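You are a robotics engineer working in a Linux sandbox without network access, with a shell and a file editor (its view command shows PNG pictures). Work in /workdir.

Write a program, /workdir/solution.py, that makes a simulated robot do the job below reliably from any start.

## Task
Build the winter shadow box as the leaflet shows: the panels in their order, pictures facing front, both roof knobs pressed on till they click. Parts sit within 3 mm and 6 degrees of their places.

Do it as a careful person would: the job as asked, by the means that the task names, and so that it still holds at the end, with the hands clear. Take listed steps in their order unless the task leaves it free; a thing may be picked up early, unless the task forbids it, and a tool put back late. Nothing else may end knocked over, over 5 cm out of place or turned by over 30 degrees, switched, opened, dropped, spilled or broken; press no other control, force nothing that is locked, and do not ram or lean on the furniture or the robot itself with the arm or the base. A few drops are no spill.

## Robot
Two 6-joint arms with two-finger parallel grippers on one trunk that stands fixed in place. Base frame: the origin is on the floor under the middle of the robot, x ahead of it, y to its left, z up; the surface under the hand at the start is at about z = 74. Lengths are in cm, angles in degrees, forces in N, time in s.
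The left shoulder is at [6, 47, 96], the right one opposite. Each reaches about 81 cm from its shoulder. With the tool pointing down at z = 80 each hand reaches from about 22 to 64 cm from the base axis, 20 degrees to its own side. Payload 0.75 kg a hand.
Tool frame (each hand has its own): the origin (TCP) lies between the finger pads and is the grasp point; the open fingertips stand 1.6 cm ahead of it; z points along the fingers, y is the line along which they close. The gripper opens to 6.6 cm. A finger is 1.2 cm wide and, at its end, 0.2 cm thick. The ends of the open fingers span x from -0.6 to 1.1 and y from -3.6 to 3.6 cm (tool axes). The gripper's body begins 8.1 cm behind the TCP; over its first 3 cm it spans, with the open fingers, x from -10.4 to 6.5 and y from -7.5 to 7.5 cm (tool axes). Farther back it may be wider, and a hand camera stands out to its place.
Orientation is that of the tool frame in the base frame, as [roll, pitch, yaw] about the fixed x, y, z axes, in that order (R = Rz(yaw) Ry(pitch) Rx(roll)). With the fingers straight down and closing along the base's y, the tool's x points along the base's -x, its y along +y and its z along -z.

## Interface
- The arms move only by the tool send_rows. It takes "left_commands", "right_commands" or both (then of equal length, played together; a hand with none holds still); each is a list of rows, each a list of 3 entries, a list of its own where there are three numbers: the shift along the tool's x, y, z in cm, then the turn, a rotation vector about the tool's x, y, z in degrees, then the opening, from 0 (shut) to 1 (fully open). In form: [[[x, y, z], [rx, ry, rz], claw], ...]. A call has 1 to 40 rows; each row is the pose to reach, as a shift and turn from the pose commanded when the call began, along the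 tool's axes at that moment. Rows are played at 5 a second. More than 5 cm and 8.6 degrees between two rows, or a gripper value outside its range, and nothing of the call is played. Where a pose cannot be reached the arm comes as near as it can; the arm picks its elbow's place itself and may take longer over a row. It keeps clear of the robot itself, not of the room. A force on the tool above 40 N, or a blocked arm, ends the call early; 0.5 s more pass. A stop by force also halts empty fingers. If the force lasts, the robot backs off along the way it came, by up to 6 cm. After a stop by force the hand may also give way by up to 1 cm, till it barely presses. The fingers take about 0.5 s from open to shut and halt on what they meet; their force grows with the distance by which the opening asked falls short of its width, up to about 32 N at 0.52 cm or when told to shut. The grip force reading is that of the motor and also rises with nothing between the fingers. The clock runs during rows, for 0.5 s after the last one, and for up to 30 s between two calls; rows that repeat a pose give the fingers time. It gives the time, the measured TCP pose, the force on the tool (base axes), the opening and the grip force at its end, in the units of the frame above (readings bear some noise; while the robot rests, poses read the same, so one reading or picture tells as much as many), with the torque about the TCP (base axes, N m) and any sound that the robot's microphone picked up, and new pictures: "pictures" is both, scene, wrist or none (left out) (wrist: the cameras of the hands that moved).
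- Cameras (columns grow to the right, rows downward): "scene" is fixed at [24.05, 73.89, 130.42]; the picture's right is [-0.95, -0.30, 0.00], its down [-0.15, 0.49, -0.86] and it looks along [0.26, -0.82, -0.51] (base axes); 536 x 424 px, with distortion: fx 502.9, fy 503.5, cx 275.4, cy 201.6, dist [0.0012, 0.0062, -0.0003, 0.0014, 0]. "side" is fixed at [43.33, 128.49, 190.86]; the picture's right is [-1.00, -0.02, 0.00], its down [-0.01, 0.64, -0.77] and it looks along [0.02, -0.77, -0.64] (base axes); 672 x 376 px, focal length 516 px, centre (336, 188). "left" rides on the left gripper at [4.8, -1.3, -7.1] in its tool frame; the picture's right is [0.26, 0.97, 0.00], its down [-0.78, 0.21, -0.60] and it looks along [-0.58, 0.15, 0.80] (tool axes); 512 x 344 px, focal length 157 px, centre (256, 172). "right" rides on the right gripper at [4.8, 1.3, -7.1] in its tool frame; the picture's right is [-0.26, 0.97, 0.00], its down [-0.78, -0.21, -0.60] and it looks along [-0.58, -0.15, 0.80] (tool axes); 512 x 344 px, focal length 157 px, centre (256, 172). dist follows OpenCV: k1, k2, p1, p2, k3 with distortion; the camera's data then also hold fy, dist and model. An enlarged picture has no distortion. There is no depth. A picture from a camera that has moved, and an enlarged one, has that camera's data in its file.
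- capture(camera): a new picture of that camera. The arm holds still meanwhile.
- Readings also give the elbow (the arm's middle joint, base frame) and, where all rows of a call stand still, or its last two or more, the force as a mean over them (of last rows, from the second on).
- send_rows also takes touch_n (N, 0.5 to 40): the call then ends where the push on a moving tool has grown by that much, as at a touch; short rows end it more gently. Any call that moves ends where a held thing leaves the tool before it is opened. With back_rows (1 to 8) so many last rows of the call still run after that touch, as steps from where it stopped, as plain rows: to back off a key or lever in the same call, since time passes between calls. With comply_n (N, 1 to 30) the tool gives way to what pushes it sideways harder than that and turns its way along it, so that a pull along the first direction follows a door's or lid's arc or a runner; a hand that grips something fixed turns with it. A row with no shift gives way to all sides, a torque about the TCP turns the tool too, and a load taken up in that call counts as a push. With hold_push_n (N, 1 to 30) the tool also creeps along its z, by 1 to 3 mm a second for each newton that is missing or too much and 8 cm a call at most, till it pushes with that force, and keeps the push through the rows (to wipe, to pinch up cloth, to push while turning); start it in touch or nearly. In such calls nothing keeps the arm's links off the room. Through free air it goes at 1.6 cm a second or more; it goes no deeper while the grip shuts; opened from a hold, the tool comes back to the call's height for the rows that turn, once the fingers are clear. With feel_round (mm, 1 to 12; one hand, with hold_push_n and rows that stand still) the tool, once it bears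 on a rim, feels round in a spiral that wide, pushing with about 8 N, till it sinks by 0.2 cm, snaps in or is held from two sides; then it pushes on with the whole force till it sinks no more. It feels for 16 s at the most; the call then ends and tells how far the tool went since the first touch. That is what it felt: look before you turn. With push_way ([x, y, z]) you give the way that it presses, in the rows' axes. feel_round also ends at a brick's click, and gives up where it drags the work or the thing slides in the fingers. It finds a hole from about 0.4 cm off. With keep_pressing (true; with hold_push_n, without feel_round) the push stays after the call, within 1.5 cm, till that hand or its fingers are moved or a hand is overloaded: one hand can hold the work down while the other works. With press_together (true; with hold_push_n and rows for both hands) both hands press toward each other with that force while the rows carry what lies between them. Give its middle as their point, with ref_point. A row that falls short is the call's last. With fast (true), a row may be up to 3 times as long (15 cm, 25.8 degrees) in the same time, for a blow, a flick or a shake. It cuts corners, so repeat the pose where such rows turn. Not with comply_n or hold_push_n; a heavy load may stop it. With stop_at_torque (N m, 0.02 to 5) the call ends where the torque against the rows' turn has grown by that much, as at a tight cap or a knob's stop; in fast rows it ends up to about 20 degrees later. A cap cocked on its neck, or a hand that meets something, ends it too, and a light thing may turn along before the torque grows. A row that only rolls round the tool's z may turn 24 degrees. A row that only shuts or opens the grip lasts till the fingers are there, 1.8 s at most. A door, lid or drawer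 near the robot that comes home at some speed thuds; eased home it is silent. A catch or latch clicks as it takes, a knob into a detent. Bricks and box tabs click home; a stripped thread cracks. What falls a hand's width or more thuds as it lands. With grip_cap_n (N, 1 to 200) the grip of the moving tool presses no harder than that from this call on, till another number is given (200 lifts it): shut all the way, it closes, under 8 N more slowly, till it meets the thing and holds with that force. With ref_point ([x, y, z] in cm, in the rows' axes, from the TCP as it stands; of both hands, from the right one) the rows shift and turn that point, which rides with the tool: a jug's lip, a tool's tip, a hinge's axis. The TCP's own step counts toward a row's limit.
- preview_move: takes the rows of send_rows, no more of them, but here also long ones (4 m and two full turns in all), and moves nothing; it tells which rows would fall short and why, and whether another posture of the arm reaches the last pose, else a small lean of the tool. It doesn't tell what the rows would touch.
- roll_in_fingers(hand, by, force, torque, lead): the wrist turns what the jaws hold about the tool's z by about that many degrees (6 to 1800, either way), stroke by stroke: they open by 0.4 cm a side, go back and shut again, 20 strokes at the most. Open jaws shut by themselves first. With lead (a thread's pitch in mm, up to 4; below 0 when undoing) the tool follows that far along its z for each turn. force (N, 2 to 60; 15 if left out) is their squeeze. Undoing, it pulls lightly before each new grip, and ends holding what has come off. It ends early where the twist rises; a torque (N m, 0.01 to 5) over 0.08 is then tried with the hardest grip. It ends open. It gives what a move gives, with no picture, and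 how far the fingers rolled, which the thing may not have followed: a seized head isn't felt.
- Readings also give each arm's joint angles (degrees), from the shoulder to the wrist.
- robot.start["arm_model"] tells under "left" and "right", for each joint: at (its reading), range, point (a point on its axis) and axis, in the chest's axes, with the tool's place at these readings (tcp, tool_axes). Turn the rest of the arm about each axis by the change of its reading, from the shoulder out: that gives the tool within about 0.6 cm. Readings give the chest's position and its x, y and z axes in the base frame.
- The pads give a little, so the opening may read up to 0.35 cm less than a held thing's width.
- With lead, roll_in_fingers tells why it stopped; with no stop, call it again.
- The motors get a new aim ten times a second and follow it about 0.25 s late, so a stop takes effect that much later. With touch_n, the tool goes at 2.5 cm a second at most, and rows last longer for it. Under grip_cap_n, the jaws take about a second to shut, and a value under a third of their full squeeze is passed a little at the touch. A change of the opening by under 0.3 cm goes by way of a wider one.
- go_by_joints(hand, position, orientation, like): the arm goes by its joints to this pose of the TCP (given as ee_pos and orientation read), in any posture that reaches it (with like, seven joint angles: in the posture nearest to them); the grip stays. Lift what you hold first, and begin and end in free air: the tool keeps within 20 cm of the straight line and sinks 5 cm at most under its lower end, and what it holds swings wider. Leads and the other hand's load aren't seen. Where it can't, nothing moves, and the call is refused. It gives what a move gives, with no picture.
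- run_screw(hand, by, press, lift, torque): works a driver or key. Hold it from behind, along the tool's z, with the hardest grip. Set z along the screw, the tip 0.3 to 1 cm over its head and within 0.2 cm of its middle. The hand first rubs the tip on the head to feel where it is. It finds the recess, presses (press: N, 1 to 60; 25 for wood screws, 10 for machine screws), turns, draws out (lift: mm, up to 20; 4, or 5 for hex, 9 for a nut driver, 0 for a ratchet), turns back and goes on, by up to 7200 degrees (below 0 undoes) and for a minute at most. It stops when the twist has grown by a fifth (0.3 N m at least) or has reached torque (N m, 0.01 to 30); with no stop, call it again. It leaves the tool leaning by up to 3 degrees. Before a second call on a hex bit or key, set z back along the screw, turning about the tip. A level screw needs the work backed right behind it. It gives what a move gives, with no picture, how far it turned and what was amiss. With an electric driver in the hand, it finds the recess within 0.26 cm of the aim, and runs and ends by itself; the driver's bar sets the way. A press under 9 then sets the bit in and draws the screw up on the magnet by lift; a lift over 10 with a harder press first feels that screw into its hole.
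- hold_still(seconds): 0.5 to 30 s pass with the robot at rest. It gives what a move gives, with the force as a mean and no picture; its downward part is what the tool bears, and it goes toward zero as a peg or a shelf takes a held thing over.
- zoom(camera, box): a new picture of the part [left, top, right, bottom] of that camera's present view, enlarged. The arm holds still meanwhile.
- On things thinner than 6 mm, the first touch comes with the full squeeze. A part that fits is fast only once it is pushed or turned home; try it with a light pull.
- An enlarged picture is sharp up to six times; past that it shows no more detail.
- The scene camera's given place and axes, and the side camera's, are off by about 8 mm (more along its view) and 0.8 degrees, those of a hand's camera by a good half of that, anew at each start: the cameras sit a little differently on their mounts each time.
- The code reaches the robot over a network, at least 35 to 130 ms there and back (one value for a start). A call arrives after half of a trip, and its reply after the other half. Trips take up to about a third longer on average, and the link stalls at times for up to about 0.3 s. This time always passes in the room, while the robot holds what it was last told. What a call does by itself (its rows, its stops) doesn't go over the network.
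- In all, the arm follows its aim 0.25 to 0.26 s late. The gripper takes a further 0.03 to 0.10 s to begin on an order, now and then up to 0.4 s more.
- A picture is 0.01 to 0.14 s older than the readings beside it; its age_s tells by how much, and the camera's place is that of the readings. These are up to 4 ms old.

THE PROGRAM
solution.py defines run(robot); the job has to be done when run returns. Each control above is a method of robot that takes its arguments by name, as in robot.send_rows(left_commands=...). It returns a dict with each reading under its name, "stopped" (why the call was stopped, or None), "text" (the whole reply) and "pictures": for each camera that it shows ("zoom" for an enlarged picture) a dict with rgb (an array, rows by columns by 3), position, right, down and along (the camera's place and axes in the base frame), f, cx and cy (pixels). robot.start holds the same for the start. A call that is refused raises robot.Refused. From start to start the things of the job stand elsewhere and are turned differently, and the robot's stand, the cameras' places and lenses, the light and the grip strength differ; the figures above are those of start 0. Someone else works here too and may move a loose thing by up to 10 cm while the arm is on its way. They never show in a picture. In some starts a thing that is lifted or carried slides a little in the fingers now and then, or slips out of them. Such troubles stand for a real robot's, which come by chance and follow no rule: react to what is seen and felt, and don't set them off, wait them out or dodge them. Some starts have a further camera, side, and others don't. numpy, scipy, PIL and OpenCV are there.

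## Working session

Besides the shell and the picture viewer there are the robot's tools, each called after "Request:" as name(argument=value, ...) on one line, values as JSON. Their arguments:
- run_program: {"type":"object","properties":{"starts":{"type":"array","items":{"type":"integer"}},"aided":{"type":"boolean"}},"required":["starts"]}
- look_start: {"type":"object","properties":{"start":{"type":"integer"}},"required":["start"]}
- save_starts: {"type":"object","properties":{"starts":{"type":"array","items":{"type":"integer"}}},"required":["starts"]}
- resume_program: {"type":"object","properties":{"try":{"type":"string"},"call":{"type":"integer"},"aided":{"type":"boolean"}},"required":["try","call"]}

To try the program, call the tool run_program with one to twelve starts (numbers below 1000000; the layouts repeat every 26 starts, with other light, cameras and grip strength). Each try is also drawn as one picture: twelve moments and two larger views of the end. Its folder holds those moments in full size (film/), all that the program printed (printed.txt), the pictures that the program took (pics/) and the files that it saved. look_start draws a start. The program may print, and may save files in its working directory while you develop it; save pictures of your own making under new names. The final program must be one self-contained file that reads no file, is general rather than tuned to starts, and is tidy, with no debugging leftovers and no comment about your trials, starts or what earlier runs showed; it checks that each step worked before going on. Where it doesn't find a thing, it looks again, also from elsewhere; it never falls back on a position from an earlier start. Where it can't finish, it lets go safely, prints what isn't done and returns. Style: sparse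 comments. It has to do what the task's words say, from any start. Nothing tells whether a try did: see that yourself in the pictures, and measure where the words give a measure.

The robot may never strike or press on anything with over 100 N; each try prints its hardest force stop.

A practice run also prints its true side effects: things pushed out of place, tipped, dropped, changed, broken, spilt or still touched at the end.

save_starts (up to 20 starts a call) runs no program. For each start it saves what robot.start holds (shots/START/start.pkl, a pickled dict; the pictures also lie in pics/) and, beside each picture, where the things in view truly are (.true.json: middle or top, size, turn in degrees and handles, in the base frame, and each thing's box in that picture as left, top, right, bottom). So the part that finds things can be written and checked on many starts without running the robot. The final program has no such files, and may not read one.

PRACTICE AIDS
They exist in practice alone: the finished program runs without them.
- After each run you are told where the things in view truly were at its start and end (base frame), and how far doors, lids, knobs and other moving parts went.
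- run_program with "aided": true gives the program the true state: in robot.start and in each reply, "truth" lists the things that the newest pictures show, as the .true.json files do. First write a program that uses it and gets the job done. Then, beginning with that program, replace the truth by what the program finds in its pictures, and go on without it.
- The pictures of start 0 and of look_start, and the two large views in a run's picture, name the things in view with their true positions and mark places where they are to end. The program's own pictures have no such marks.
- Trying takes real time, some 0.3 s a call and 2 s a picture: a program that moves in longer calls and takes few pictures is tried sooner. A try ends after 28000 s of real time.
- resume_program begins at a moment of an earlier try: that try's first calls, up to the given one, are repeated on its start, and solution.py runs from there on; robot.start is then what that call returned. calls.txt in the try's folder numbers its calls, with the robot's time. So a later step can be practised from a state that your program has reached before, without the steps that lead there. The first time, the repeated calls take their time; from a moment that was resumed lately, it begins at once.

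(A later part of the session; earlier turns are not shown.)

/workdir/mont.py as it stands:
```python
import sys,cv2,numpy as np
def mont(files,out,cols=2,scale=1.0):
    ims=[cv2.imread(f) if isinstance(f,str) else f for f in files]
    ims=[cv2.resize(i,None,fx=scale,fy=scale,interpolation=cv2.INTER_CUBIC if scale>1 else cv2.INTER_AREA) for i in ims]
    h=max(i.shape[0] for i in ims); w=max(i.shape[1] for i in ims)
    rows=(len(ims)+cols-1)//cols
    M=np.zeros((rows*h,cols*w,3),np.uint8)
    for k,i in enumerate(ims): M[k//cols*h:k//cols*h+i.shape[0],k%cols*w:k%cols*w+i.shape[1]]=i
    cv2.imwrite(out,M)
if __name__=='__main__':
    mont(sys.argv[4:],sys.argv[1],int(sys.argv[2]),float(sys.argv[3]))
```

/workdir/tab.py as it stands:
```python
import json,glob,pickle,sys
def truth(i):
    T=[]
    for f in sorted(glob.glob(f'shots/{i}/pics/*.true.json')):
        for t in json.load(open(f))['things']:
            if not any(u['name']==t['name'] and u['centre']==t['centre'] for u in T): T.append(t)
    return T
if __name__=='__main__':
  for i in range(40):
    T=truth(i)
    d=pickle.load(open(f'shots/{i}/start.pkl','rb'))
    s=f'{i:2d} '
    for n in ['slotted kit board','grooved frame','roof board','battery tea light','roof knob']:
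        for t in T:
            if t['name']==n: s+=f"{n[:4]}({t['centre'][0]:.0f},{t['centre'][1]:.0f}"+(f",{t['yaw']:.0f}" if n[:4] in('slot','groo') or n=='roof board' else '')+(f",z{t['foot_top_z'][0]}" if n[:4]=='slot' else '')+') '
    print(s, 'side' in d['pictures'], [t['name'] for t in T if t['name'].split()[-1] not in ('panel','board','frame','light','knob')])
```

Request:
run_program(starts=[2,4,3], aided=true)

```text
start 2: the program ran to its end; ended at 197 s after 112 calls; force stops 1, the hardest at 40 N; side effects: shadow tower is still touched; picture: runs/010_start2/film.png
truly, at the start (base frame, cm): grooved frame middle [57.1, -2.0, 81.3], turned -90.0 degrees; arch panel middle [59.7, 15.2, 79.6], turned -90.0 degrees; snowman panel middle [66.3, -19.2, 79.6], turned -90.0 degrees; fir panel middle [45.5, 15.2, 79.6], turned -90.0 degrees; cottage panel middle [52.5, -19.2, 79.6], turned -90.0 degrees; tower panel middle [66.5, 15.2, 79.6], turned -90.0 degrees; mountain panel middle [59.5, -19.2, 79.6], turned -90.0 degrees; sky panel middle [52.3, 15.2, 79.6], turned -90.0 degrees; roof board middle [60.1, -39.7, 75.7], turned -178.0 degrees; battery tea light middle [53.8, 25.3, 76.4], turned -114.0 degrees; battery tea light middle [40.7, 22.9, 76.4], turned 102.0 degrees; roof knob middle [45.0, -21.0, 75.6], turned 90.0 degrees; roof knob middle [45.0, -29.0, 75.6], turned 90.0 degrees; slotted kit board middle [55.5, -2.0, 75.1], turned -90.0 degrees
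truly, at the end (base frame, cm): grooved frame middle [30.1, -0.3, 80.7], turned -90.0 degrees; arch panel middle [59.5, 15.3, 79.6], turned -90.0 degrees; snowman panel middle [66.2, -19.0, 79.6], turned -90.0 degrees; fir panel middle [45.2, 15.2, 79.6], turned -90.0 degrees; cottage panel middle [52.4, -19.1, 79.6], turned -90.0 degrees; tower panel middle [65.5, 15.3, 80.3], turned -89.0 degrees; mountain panel middle [31.1, -0.2, 80.8], turned -90.0 degrees; sky panel middle [32.9, -0.4, 80.8], turned -90.0 degrees; roof board middle [60.1, -39.6, 75.7], turned -178.0 degrees; battery tea light middle [53.5, 25.4, 76.4], turned -114.0 degrees; battery tea light middle [40.4, 22.9, 76.4], turned 103.0 degrees; roof knob middle [44.9, -21.0, 75.6], turned 90.0 degrees; roof knob middle [45.0, -29.0, 75.6], turned 90.0 degrees; slotted kit board middle [55.3, -1.9, 75.1], turned -90.0 degrees; shadow box leaflet middle [83.0, -2.0, 87.3], turned -90.0 degrees
Traceback (most recent call last):
  File "solution.py", line 1247, in run
    try: _run(r)
         ~~~~^^^
  File "solution.py", line 1207, in run
    b.insert(p,y); checkpoint(b)
    ~~~~~~~~^^^^^
  File "solution.py", line 1152, in insert
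    self.travel(arm, frame.world() @ at(PEG_TOP + 2) @ inv(panel.T))
    ~~~~~~~~~~~^^^^^^^^^^^^^^^^^^^^^^^^^^^^^^^^^^^^^^^^^^^^^^^^^^^^^
  File "solution.py", line 927, in travel
    raise Trouble("the %s arm was stopped: %s" % (arm.name, stopped))
<run_path>.Trouble: the left arm was stopped: stopped in row 4 (left hand): the force on the tool passed its limit at 40 N (the readings are from after the stop); the commanded pose is now the measured one

cpu 30 wall 309

start 4: the program ran to its end; ended at 199 s after 117 calls; force stops 1, the hardest at 40 N; side effects: shadow tower is still touched; picture: runs/010_start4/film.png
truly, at the start (base frame, cm): grooved frame middle [57.1, -2.0, 81.3], turned -90.0 degrees; arch panel middle [59.7, 15.2, 79.6], turned -90.0 degrees; snowman panel middle [66.3, -19.2, 79.6], turned -90.0 degrees; fir panel middle [45.5, 15.2, 79.6], turned -90.0 degrees; cottage panel middle [52.5, -19.2, 79.6], turned -90.0 degrees; tower panel middle [66.5, 15.2, 79.6], turned -90.0 degrees; mountain panel middle [59.5, -19.2, 79.6], turned -90.0 degrees; sky panel middle [52.3, 15.2, 79.6], turned -90.0 degrees; roof board middle [62.4, -42.8, 75.6], turned -114.0 degrees; battery tea light middle [54.1, 36.1, 76.4], turned -65.0 degrees; battery tea light middle [62.6, 26.5, 76.4], turned 148.0 degrees; roof knob middle [45.0, -21.0, 75.6], turned 90.0 degrees; roof knob middle [45.0, -29.0, 75.6], turned 90.0 degrees; slotted kit board middle [55.5, -2.0, 75.1], turned -90.0 degrees
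truly, at the end (base frame, cm): grooved frame middle [30.1, -0.1, 80.7], turned -90.0 degrees; arch panel middle [59.2, 15.4, 79.6], turned -89.0 degrees; snowman panel middle [66.1, -18.9, 79.6], turned -89.0 degrees; fir panel middle [44.9, 15.2, 79.6], turned -89.0 degrees; cottage panel middle [52.3, -19.1, 79.6], turned -89.0 degrees; tower panel middle [65.3, 15.3, 80.0], turned -89.0 degrees; mountain panel middle [31.2, 0.0, 80.8], turned -90.0 degrees; sky panel middle [32.9, -0.1, 80.8], turned -90.0 degrees; roof board middle [62.4, -42.7, 75.6], turned -114.0 degrees; battery tea light middle [53.3, 36.2, 76.4], turned -64.0 degrees; battery tea light middle [61.9, 26.7, 76.4], turned 148.0 degrees; roof knob middle [44.8, -21.0, 75.6], turned 91.0 degrees; roof knob middle [44.9, -29.0, 75.6], turned 91.0 degrees; slotted kit board middle [55.1, -1.9, 75.1], turned -89.0 degrees; shadow box leaflet middle [82.9, -0.5, 87.3], turned -89.0 degrees
Traceback (most recent call last):
  File "solution.py", line 1247, in run
    try: _run(r)
         ~~~~^^^
  File "solution.py", line 1207, in run
    b.insert(p,y); checkpoint(b)
    ~~~~~~~~^^^^^
  File "solution.py", line 1152, in insert
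    self.travel(arm, frame.world() @ at(PEG_TOP + 2) @ inv(panel.T))
    ~~~~~~~~~~~^^^^^^^^^^^^^^^^^^^^^^^^^^^^^^^^^^^^^^^^^^^^^^^^^^^^^
  File "solution.py", line 927, in travel
    raise Trouble("the %s arm was stopped: %s" % (arm.name, stopped))
<run_path>.Trouble: the left arm was stopped: stopped in row 4 (left hand): the force on the tool passed its limit at 40 N (the readings are from after the stop); the commanded pose is now the measured one

cpu 30 wall 309

start 3: the program ran to its end; ended at 201 s after 108 calls; force stops 1, the hardest at 40 N; side effects: shadow tower is still touched; picture: runs/010_start3/film.png
truly, at the start (base frame, cm): grooved frame middle [56.8, -1.2, 81.3], turned -91.0 degrees; arch panel middle [59.7, 15.9, 79.6], turned -91.0 degrees; snowman panel middle [65.8, -18.6, 79.6], turned -91.0 degrees; fir panel middle [45.5, 16.1, 79.6], turned -91.0 degrees; cottage panel middle [52.0, -18.4, 79.6], turned -91.0 degrees; tower panel middle [66.5, 15.8, 79.6], turned -91.0 degrees; mountain panel middle [59.0, -18.5, 79.6], turned -91.0 degrees; sky panel middle [52.3, 16.0, 79.6], turned -91.0 degrees; roof board middle [61.9, -40.1, 75.7], turned -120.0 degrees; battery tea light middle [41.2, 35.6, 76.4], turned -139.0 degrees; battery tea light middle [53.1, 34.5, 76.4], turned -172.0 degrees; roof knob middle [44.5, -20.1, 75.6], turned 89.0 degrees; roof knob middle [43.5, -29.8, 75.6], turned 133.0 degrees; slotted kit board middle [55.2, -1.2, 75.1], turned -91.0 degrees
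truly, at the end (base frame, cm): grooved frame middle [30.3, 0.4, 80.7], turned -92.0 degrees; arch panel middle [59.4, 16.0, 79.6], turned -90.0 degrees; snowman panel middle [65.7, -18.4, 79.6], turned -90.0 degrees; fir panel middle [45.2, 16.1, 79.6], turned -90.0 degrees; cottage panel middle [51.9, -18.3, 79.6], turned -90.0 degrees; tower panel middle [30.2, 1.4, 95.4], turned -86.0 degrees; mountain panel middle [31.3, 0.5, 87.6], turned -93.0 degrees; sky panel middle [33.2, 0.2, 80.8], turned -92.0 degrees; roof board middle [61.9, -40.0, 75.7], turned -120.0 degrees; battery tea light middle [40.8, 35.6, 76.4], turned -139.0 degrees; battery tea light middle [52.7, 34.6, 76.4], turned -172.0 degrees; roof knob middle [44.4, -20.1, 75.6], turned 90.0 degrees; roof knob middle [43.4, -29.7, 75.6], turned 133.0 degrees; slotted kit board middle [55.0, -1.1, 75.1], turned -90.0 degrees
Traceback (most recent call last):
  File "solution.py", line 1247, in run
    try: _run(r)
         ~~~~^^^
  File "solution.py", line 1207, in run
    b.insert(p,y); checkpoint(b)
    ~~~~~~~~^^^^^
  File "solution.py", line 1157, in insert
    self.check(panel, scene)
    ~~~~~~~~~~^^^^^^^^^^^^^^
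  File "solution.py", line 1106, in check
    raise Trouble("the %s is not to be seen" % thing.name)
<run_path>.Trouble: the tower panel is not to be seen

cpu 35 wall 330
```

```bash
cd /workdir && cat > nn.sh <<'E'
# compact notes: sh nn.sh run [from call] [to call]
awk -v a=${2:-0} -v b=${3:-99999} '{c=substr($1,2)+0; if(c>=a&&c<=b) print}' runs/$1/notes.txt | sed "s/np.float64//g; s/ panel//g; s/ camera//; s/'//g; s/array//g; s/stopped in //; s/(the readings.*//; s/  */ /g; s/: 0\./ ./g" | cut -c1-230
E
sh nn.sh 010_start2 18
```

```text
[20 54s] look right {board .89, frame .88, sky .84, mountain .9, tower .94, cottage .96, arch .91, tea light .59} MISSED [snowman]
[22 58s] look right {board .78, frame .87, sky .89, mountain .87, tower .91, cottage .7, tea light .81} 
[25 63s] take frame gap 1.78 off [ 0.05 -0.11 -0.05 -0.29 0.01 0.13] [ 7.78 11.16 2.24]
[26 65s] (0, 0, 2) [-0.27 -0.26 0.29] [ 2.9 3. -12.1] 1.78
[27 65s] (est, ([56.72, -2.22, 81.39]), -89.8, true, [([56.8, -2.3, 81.5], -90.0, 1)])
[28 66s] (0, 0, 3.5) [-0.4 -0.54 1.08] [ 11. 13.2 -12.4] 1.78
[29 66s] (est, ([56.53, -2.54, 81.98]), -89.6, true, [([56.6, -2.6, 81.9], -90.0, 3)])
[30 69s] (-8, 0, 3.5) [-8.2 -0.48 1.57] [ 11.1 16.9 -11.4] 1.78
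[31 69s] (est, ([48.79, -2.48, 82.59]), -89.8, true, [([48.7, -2.6, 82.3], -90.0, 4)])
[32 72s] (-20, 1, 3.5) [-20.09 0.52 2.16] [ 6.9 14.8 -12.2] 1.78
[33 72s] (est, ([36.95, -1.5 , 83.22]), -89.9, true, [([36.8, -1.6, 83.0], -90.0, 4)])
[34 75s] (-27, 2, 2.5) [-26.93 1.49 1.31] [ 2.9 15.4 -12.2] 1.78
[35 75s] (est, ([30.09, -0.49, 82.41]), -89.6, true, [([29.9, -0.6, 82.1], -89.0, 4)])
[38 78s] look right {board .54, frame .86} 
[40 81s] look right {board .57, frame .85, fir .87, tea light .7} 
[40 81s] (est, ([30.31, -0.05, 80.79]), -90.4, true, [([30.1, -0.3, 80.7], -90.0, 0)])
[40 81s] CHECKPOINT
[40 81s] choose sky (left, (0.2), ([-2.76, 0. , 10.27]), ([ 0.57, -0. , -0.82]), ([-21.25, -40.92, 71.06, -40.75, 53.38, -87.95]))
[43 94s] look left {board .75, frame .62, sky .69, tower .89, fir .9, arch .83, tea light .69} 
[45 96s] look left {board .65, frame .68, sky .65, tower .97, fir .94, arch .8, tea light .76} 
[48 100s] take sky gap 0.13 off [-0.07 0.04 0.03 -0.06 -0.08 0.03] [-11.28 4.87 2.41]
[49 102s] lift None [ 2.7 -0.3 -7.9]
[50 102s] look left {board .83, frame .79, sky .91, tower .96, fir .94, arch .77} 
[50 102s] in hand [-0.02 0.03 -0.03 0.21 1. 0.05] (est, ([52.2 , 15.21, 81.83]), -90.4, true, [([51.9, 15.3, 81.9], -90.0, 1)])
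[53 112s] look left {board .87, frame .84, sky .85, mountain .8, cottage .9, knob .94} 
[54 112s] look right {board .89, frame .86, sky .89, tea light .61} 
[54 112s] in hand [-0.12 -0.06 0. -0.41 0.27 -0.02]
[56 116s] align 0 2 [-0.06 -0.07 -0.07 -0.06 -0.06 -0.1 -0.03 -0.08 -0.09]
[57 116s] look left {board .88, frame .84, sky .79, mountain .88, cottage .88, knob .94} 
[58 116s] look right {board .86, frame .78, sky .9, tea light .6} 
[59 118s] align 1 1 [ 0.02 -0.02 0.01 0.02 -0.02 -0.01 0.04 0.01 0. ]
[60 118s] look left {board .88, frame .83, sky .76, mountain .91, cottage .93, knob .93} 
[61 118s] look right {board .83, frame .78, sky .89, tea light .59} 
[61 118s] align 2 0 [ 0.02 -0.02 -0. 0.02 -0.04 -0.03 0.04 0. -0.02]
[62 120s] down None [0.09 0.09 0.17 0.09 0.11 0.17 0.09 0.11 0.17] [ 1.1 -1.6 6.3]
[63 120s] look left {board .87, frame .84, sky .8, mountain .84, cottage .9, knob .93} 
[64 120s] look right {board .82, frame .81, sky .9, tea light .56} 
[64 120s] entered [0.09 0.01 0.1 0.09 0.01 0.14 0.06 0.11 0.12] (est, ([33.19, -0.28, 89.23]), -90.5, true, [([33.0, -0.3, 89.2], -90.0, 0)])
[65 125s] down 1.9000000000000001 None [0.05 0.07 0.08 0.05 0.07 0.04 0.08 0.05 0.06] [ 2.7 -0.9 5.5]
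[68 129s] look left {board .85, frame .87, sky .93, cottage .8} 
[69 129s] look right {board .77, frame .86, sky .68, fir .53, tea light .55} 
[69 129s] seated [0.01 2.8 1.65] (est, ([33.11, -0.22, 80.85]), -90.6, true, [([32.9, -0.4, 80.8], -90.0, 0)]) (est, ([30.31, -0.19, 80.85]), -90.5, true, [([30.1, -0.3, 80.7], -90.0, 0)])
[69 129s] CHECKPOINT
[69 129s] choose mountain (right, (1.7), ([ 2.76, -0. , 10.27]), ([-0.57, 0. , -0.82]), ([ 16.06, -28.71, 47.19, 32.93, 66.43, 89.34]))
[72 137s] look right {board .75, frame .56, mountain .79, cottage .94, snowman .98} 
[74 140s] look right {board .81, frame .48, mountain .78, cottage .94, snowman .98} 
[81 148s] take mountain gap 0.13 off [ 0.06 0.22 0.24 0.51 0.06 -0. ] [-2.87 -0.89 -2.47]
[82 150s] lift None [ 0.5 0.8 -8. ]
[83 150s] look right {board .78, frame .65, mountain .81, cottage .96, snowman .97} MISSED [sky]
[83 150s] in hand [ 0.18 0.11 0.12 0.5 -2.73 0.05] (est, ([ 59.75, -19.11, 83.19]), -90.2, true, [([59.5, -19.2, 83.2], -91.0, 0)])
[86 161s] look left {board .89, frame .85, sky .61, mountain .91} 
[87 161s] look right {board .87, frame .75, sky .7, mountain .95, fir .9, arch .87, tea light .79} 
[87 161s] in hand [ 0.13 0.01 0.21 -0.04 -0.22 -0.44]
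[89 165s] align 0 2 [-0.01 0.08 -0.06 -0.01 0.03 -0.02 -0.04 0.03 -0.04]
[90 165s] look left {board .55, frame .61, sky .57, mountain .86} 
[91 165s] look right {board .87, frame .77, sky .63, mountain .89, fir .59, arch .79, tea light .73} 
[92 167s] align 1 1 [-0. -0.03 0. -0. 0.03 0.02 -0.02 -0.03 0.01]
[93 167s] look left {board .64, frame .68, sky .58, mountain .89} 
[94 167s] look right {board .86, frame .78, sky .57, mountain .91, fir .91, arch .81, tea light .78} 
[94 167s] align 2 0 [-0.04 -0.01 0.04 -0.04 0.05 0.04 -0.04 -0. 0.04]
[95 169s] down None [ 0.13 0.05 -0.07 0.13 0.01 -0.04 0.11 0.03 -0.06] [1.6 1.4 6.4]
[96 169s] look left {board .67, frame .79, sky .59, mountain .84} 
[97 169s] look right {board .84, frame .77, sky .74, mountain .87, fir .91} 
[97 169s] entered [ 0.11 -0.01 -0.04 0.11 0. -0.05 0.12 0.04 -0.05] (est, ([31.34, -0.25, 89.06]), -90.7, true, [([31.2, -0.4, 89.0], -90.0, 0)])
[98 173s] down 2.8000000000000003 None [-0.07 0.15 0.01 -0.07 0.1 -0.01 -0.06 0.13 -0. ] [3. 0.6 6.3]
[101 176s] look left {board .56, frame .82, sky .6, mountain .85} 
[102 176s] look right {board .88, frame .82, sky .7, mountain .93, fir .91} 
[102 176s] seated [-0.02 1.02 1.68] (est, ([31.33, -0.14, 80.87]), -90.7, true, [([31.1, -0.2, 80.8], -90.0, 0)]) (est, ([30.3 , -0.14, 80.84]), -90.8, true, [([30.1, -0.3, 80.7], -90.0, 0)])
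[102 176s] CHECKPOINT
[102 176s] choose tower (left, (9.7), ([-2.79, -0.55, 10.08]), ([ 0.6 , 0.34, -0.72]), ([-17.8 , -24.25, 43. , -42.07, 46.16, -92.5 ]))
[105 187s] look left {board .9, tower .91, arch .92} 
[107 189s] look left {board .88, tower .86, arch .9} 
[109 192s] take tower gap 0.53 off [-0. -0.1 -0.07 -0.23 0.11 -0.15] [-20.43 7.36 4.35]
[110 194s] lift None [ -0.6 0.5 -12.8]
[111 194s] look left {board .88, tower .7, arch .92} 
[111 194s] in hand [ 0.01 -0.6 -0.05 -1.67 0.05 -9.81] (est, ([67.12, 15.16, 79.91]), -90.0, true, [([66.0, 15.1, 79.8], -90.0, 5)])
[112 196s] STOP row 4 (left hand): the force on the tool passed its limit at 40 N 
```

```bash
cd /workdir && sh nn.sh 010_start3 60
```

```text
[60 122s] down 1.9000000000000001 None [0.03 0.17 0.15 0.03 0.18 0.15 0.03 0.17 0.15] [ 1.1 -1.1 6.6]
[63 127s] look left {board .88, frame .89, sky .93, cottage .9} 
[64 127s] look right {board .66, frame .85, sky .7, fir .45} 
[64 127s] seated [0. 2.82 1.65] (est, ([33.25, 0.26, 80.8 ]), -92.3, true, [([33.2, 0.2, 80.8], -92.0, 0)]) (est, ([30.42, 0.37, 80.8 ]), -92.2, true, [([30.4, 0.4, 80.7], -92.0, 0)])
[64 127s] CHECKPOINT
[64 127s] choose mountain (right, (1.4), ([ 2.76, -0. , 10.27]), ([-0.57, 0. , -0.82]), ([ 15.89, -30.5 , 50.27, 36.26, 64.51, 90.62]))
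[67 136s] look right {board .79, frame .49, mountain .78, cottage .93, snowman .97} 
[69 138s] look right {board .78, frame .54, roof .76, mountain .77, cottage .95, snowman .97} MISSED [sky]
[72 142s] take mountain gap 0.14 off [0.04 0.12 0.06 0.17 0. 0.02] [0.72 0.45 4.15]
[73 144s] lift None [ 0.4 0.2 -7.9]
[74 144s] look right {board .81, frame .64, mountain .82, cottage .94, snowman .97} MISSED [sky]
[74 144s] in hand [-0.04 0.13 0.08 0.65 0.04 0.02] (est, ([ 58.74, -18.7 , 81.69]), -90.6, true, [([58.7, -18.6, 81.6], -91.0, 1)])
[77 155s] look left {board .81, frame .86, sky .65, mountain .91} 
[78 155s] look right {board .82, frame .75, sky .64, mountain .92, fir .84, arch .79} 
[78 155s] in hand [ 0.63 -0.02 -0.55 -0.16 -4.11 0.06]
[79 158s] align 0 1 [ 0.02 0. 0.06 0.02 0.08 0.08 0. -0.04 0.07]
[80 158s] look left {board .76, frame .77, sky .52, mountain .74} 
[81 158s] look right {board .86, frame .76, sky .52, mountain .67, fir .87, arch .71} 
[82 160s] align 1 1 [ 0.07 0.05 0.06 0.07 0.08 0.05 0.08 -0.01 0.05]
[83 160s] look left {board .75, frame .76, sky .53, mountain .84} 
[84 160s] look right {board .87, frame .73, sky .5, mountain .82, fir .83, arch .8} 
[85 161s] align 2 1 [ 0.01 0.09 -0.03 0.01 0.1 0. -0.02 0.06 -0.02]
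[86 161s] look left {board .74, frame .74, sky .5, mountain .87} 
[87 161s] look right {board .86, frame .77, sky .64, mountain .9, fir .86, arch .76} 
[87 161s] align 3 0 [ 0.06 0.07 -0.06 0.06 0.1 0.03 -0. 0.05 -0.02]
[88 164s] down None [-0.6 0.98 2.16 -0.61 0.83 1.7 -0.24 0.71 1.92] [ 2.7 -1.6 19. ]
[89 164s] look left {board .72, frame .82, sky .53, mountain .86} 
[90 164s] look right {board .87, frame .79, mountain .92, fir .92, arch .78} MISSED [sky]
[90 164s] entered [-0.16 0.39 1.86 -0.16 0.35 1.87 -0.17 0.7 1.86] (est, ([31.96, 0.59, 90.88]), -92.5, true, [([31.9, 0.5, 90.9], -92.0, 2)])
[91 168s] STOP row 12 (right hand): the force on the tool passed its limit at 40 N 
[91 168s] down 2.2 row 12 (right hand): the force on the tool passed its limit at 40 N 
[94 171s] look left {board .62, frame .65, sky .61, knob .88} MISSED [mountain]
[95 171s] look right {board .84, frame .81, sky .76, mountain .42, fir .85} 
[95 171s] seated [-0. 1.01 1.19] (est, ([31.45, 0.46, 80.3 ]), -92.4, true, [([31.3, 0.5, 87.6], -93.0, 35)]) (est, ([30.43, 0.51, 80.76]), -92.4, true, [([30.3, 0.4, 80.7], -92.0, 0)])
[95 171s] CHECKPOINT
[95 171s] choose tower (left, (9.1), ([-2.79, -0.55, 10.08]), ([ 0.6 , 0.34, -0.72]), ([-16.84, -25.31, 44.68, -44.03, 45.25, -90.08]))
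[98 182s] look left {board .91, tower .88, arch .93} 
[100 184s] look left {board .91, tower .88, arch .92} 
[102 187s] take tower gap 0.56 off [-0.02 0.05 -0.07 0.08 0.17 0.08] [-17.74 5.87 2.75]
[103 189s] lift None [ -2. 0.8 -12.1]
[104 189s] look left {board .87, tower .65, arch .93} 
[104 189s] in hand [-0.17 -0.67 0.23 1.93 8.7 -4.93] (est, ([66.79, 15.08, 80.69]), -83.0, true, [([65.9, 15.8, 80.5], -90.0, 3)])
[107 200s] look left {board .83, frame .67, cottage .91, knob .91} MISSED [tower]
[108 200s] look right {board .53, frame .53, sky .66} MISSED [tower, mountain]
```

```bash
cd /workdir
cd runs/010_start3; python3 ../../mont.py ../../v/a.png 3 1 o0074.jpg o0077.jpg o0078.jpg o0086.jpg o0087.jpg o0090.jpg
```

```text
(no output)
```

View /workdir/v/a.png

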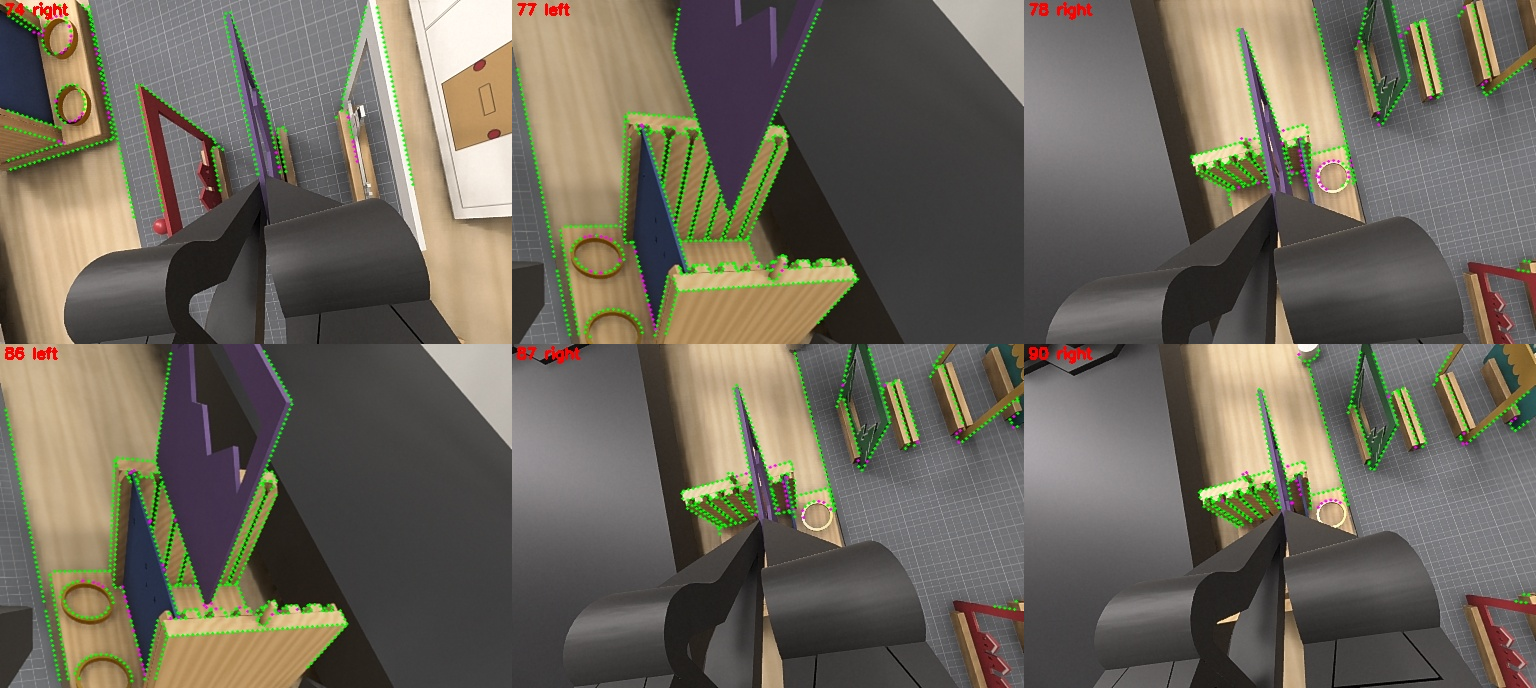

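```bash
cd /workdir && ls -la . src && wc -l src/*.py && cat build.sh nn.sh
```

```text
.:
total 192
drwxr-xr-x  9 agent agent  4096 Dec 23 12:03 .
drwxr-xr-x 22 root  root   4096 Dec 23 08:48 ..
drwxr-xr-x  2 agent agent  4096 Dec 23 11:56 __pycache__
-rw-r--r--  1 agent agent   153 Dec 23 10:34 build.sh
-rw-r--r--  1 agent agent  4289 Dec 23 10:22 dev.py
-rw-r--r--  1 agent agent  1639 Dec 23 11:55 fake.py
-rw-r--r--  1 agent agent  6087 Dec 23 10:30 geo.py
-rw-r--r--  1 agent agent   611 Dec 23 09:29 mont.py
-rw-r--r--  1 agent agent   294 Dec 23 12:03 nn.sh
drwxr-xr-x  2 agent agent  4096 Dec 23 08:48 pics
drwxr-xr-x 16 agent agent  4096 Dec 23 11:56 runs
drwxr-xr-x 42 agent agent  4096 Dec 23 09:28 shots
-rw-r--r--  1 agent agent 59665 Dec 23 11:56 solution.py
drwxr-xr-x  2 agent agent  4096 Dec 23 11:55 src
drwxr-xr-x  3 agent agent  4096 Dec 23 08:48 start0
-rw-r--r--  1 agent agent  1002 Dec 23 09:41 t1.py
-rw-r--r--  1 agent agent  2483 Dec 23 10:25 t10.py
-rw-r--r--  1 agent agent   609 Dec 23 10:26 t11.py
-rw-r--r--  1 agent agent  1286 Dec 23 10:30 t12.py
-rw-r--r--  1 agent agent  2257 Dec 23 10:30 t13.py
-rw-r--r--  1 agent agent  1002 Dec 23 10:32 t14.py
-rw-r--r--  1 agent agent   633 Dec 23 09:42 t2.py
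-rw-r--r--  1 agent agent  2121 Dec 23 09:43 t3.py
-rw-r--r--  1 agent agent   687 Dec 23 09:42 t4.py
-rw-r--r--  1 agent agent  3405 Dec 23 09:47 t5.py
-rw-r--r--  1 agent agent  2425 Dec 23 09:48 t6.py
-rw-r--r--  1 agent agent  2264 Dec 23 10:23 t7.py
-rw-r--r--  1 agent agent  1727 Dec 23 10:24 t8.py
-rw-r--r--  1 agent agent  1208 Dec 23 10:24 t9.py
-rw-r--r--  1 agent agent   874 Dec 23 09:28 tab.py
drwxr-xr-x  2 agent agent  4096 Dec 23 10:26 v

src:
total 84
drwxr-xr-x 2 agent agent  4096 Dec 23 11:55 .
drwxr-xr-x 9 agent agent  4096 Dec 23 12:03 ..
-rw-r--r-- 1 agent agent  1377 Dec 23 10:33 a_base.py
-rw-r--r-- 1 agent agent 10237 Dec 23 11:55 b_shapes.py
-rw-r--r-- 1 agent agent 16986 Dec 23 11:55 c_see.py
-rw-r--r-- 1 agent agent  8986 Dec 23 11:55 d_arm.py
-rw-r--r-- 1 agent agent  7779 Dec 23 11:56 e_bench.py
-rw-r--r-- 1 agent agent  9185 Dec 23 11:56 f_job.py
-rw-r--r-- 1 agent agent  3101 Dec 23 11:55 rec.py
-rw-r--r-- 1 agent agent  2014 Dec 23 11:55 x_explore.py
   70 src/a_base.py
  218 src/b_shapes.py
  343 src/c_see.py
  187 src/d_arm.py
  166 src/e_bench.py
  188 src/f_job.py
   58 src/rec.py
   35 src/x_explore.py
 1265 total
cd /workdir; cat src/a_base.py src/b_shapes.py src/c_see.py src/d_arm.py src/e_bench.py "$@" src/rec.py > solution.py; python3 -m py_compile solution.py
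# compact notes: sh nn.sh run [from call] [to call]
awk -v a=${2:-0} -v b=${3:-99999} '{c=substr($1,2)+0; if(c>=a&&c<=b) print}' runs/$1/notes.txt | sed "s/np.float64//g; s/ panel//g; s/ camera//; s/'//g; s/array//g; s/stopped in //; s/(the readings.*//; s/  */ /g; s/: 0\./ ./g" | cut -c1-230
```

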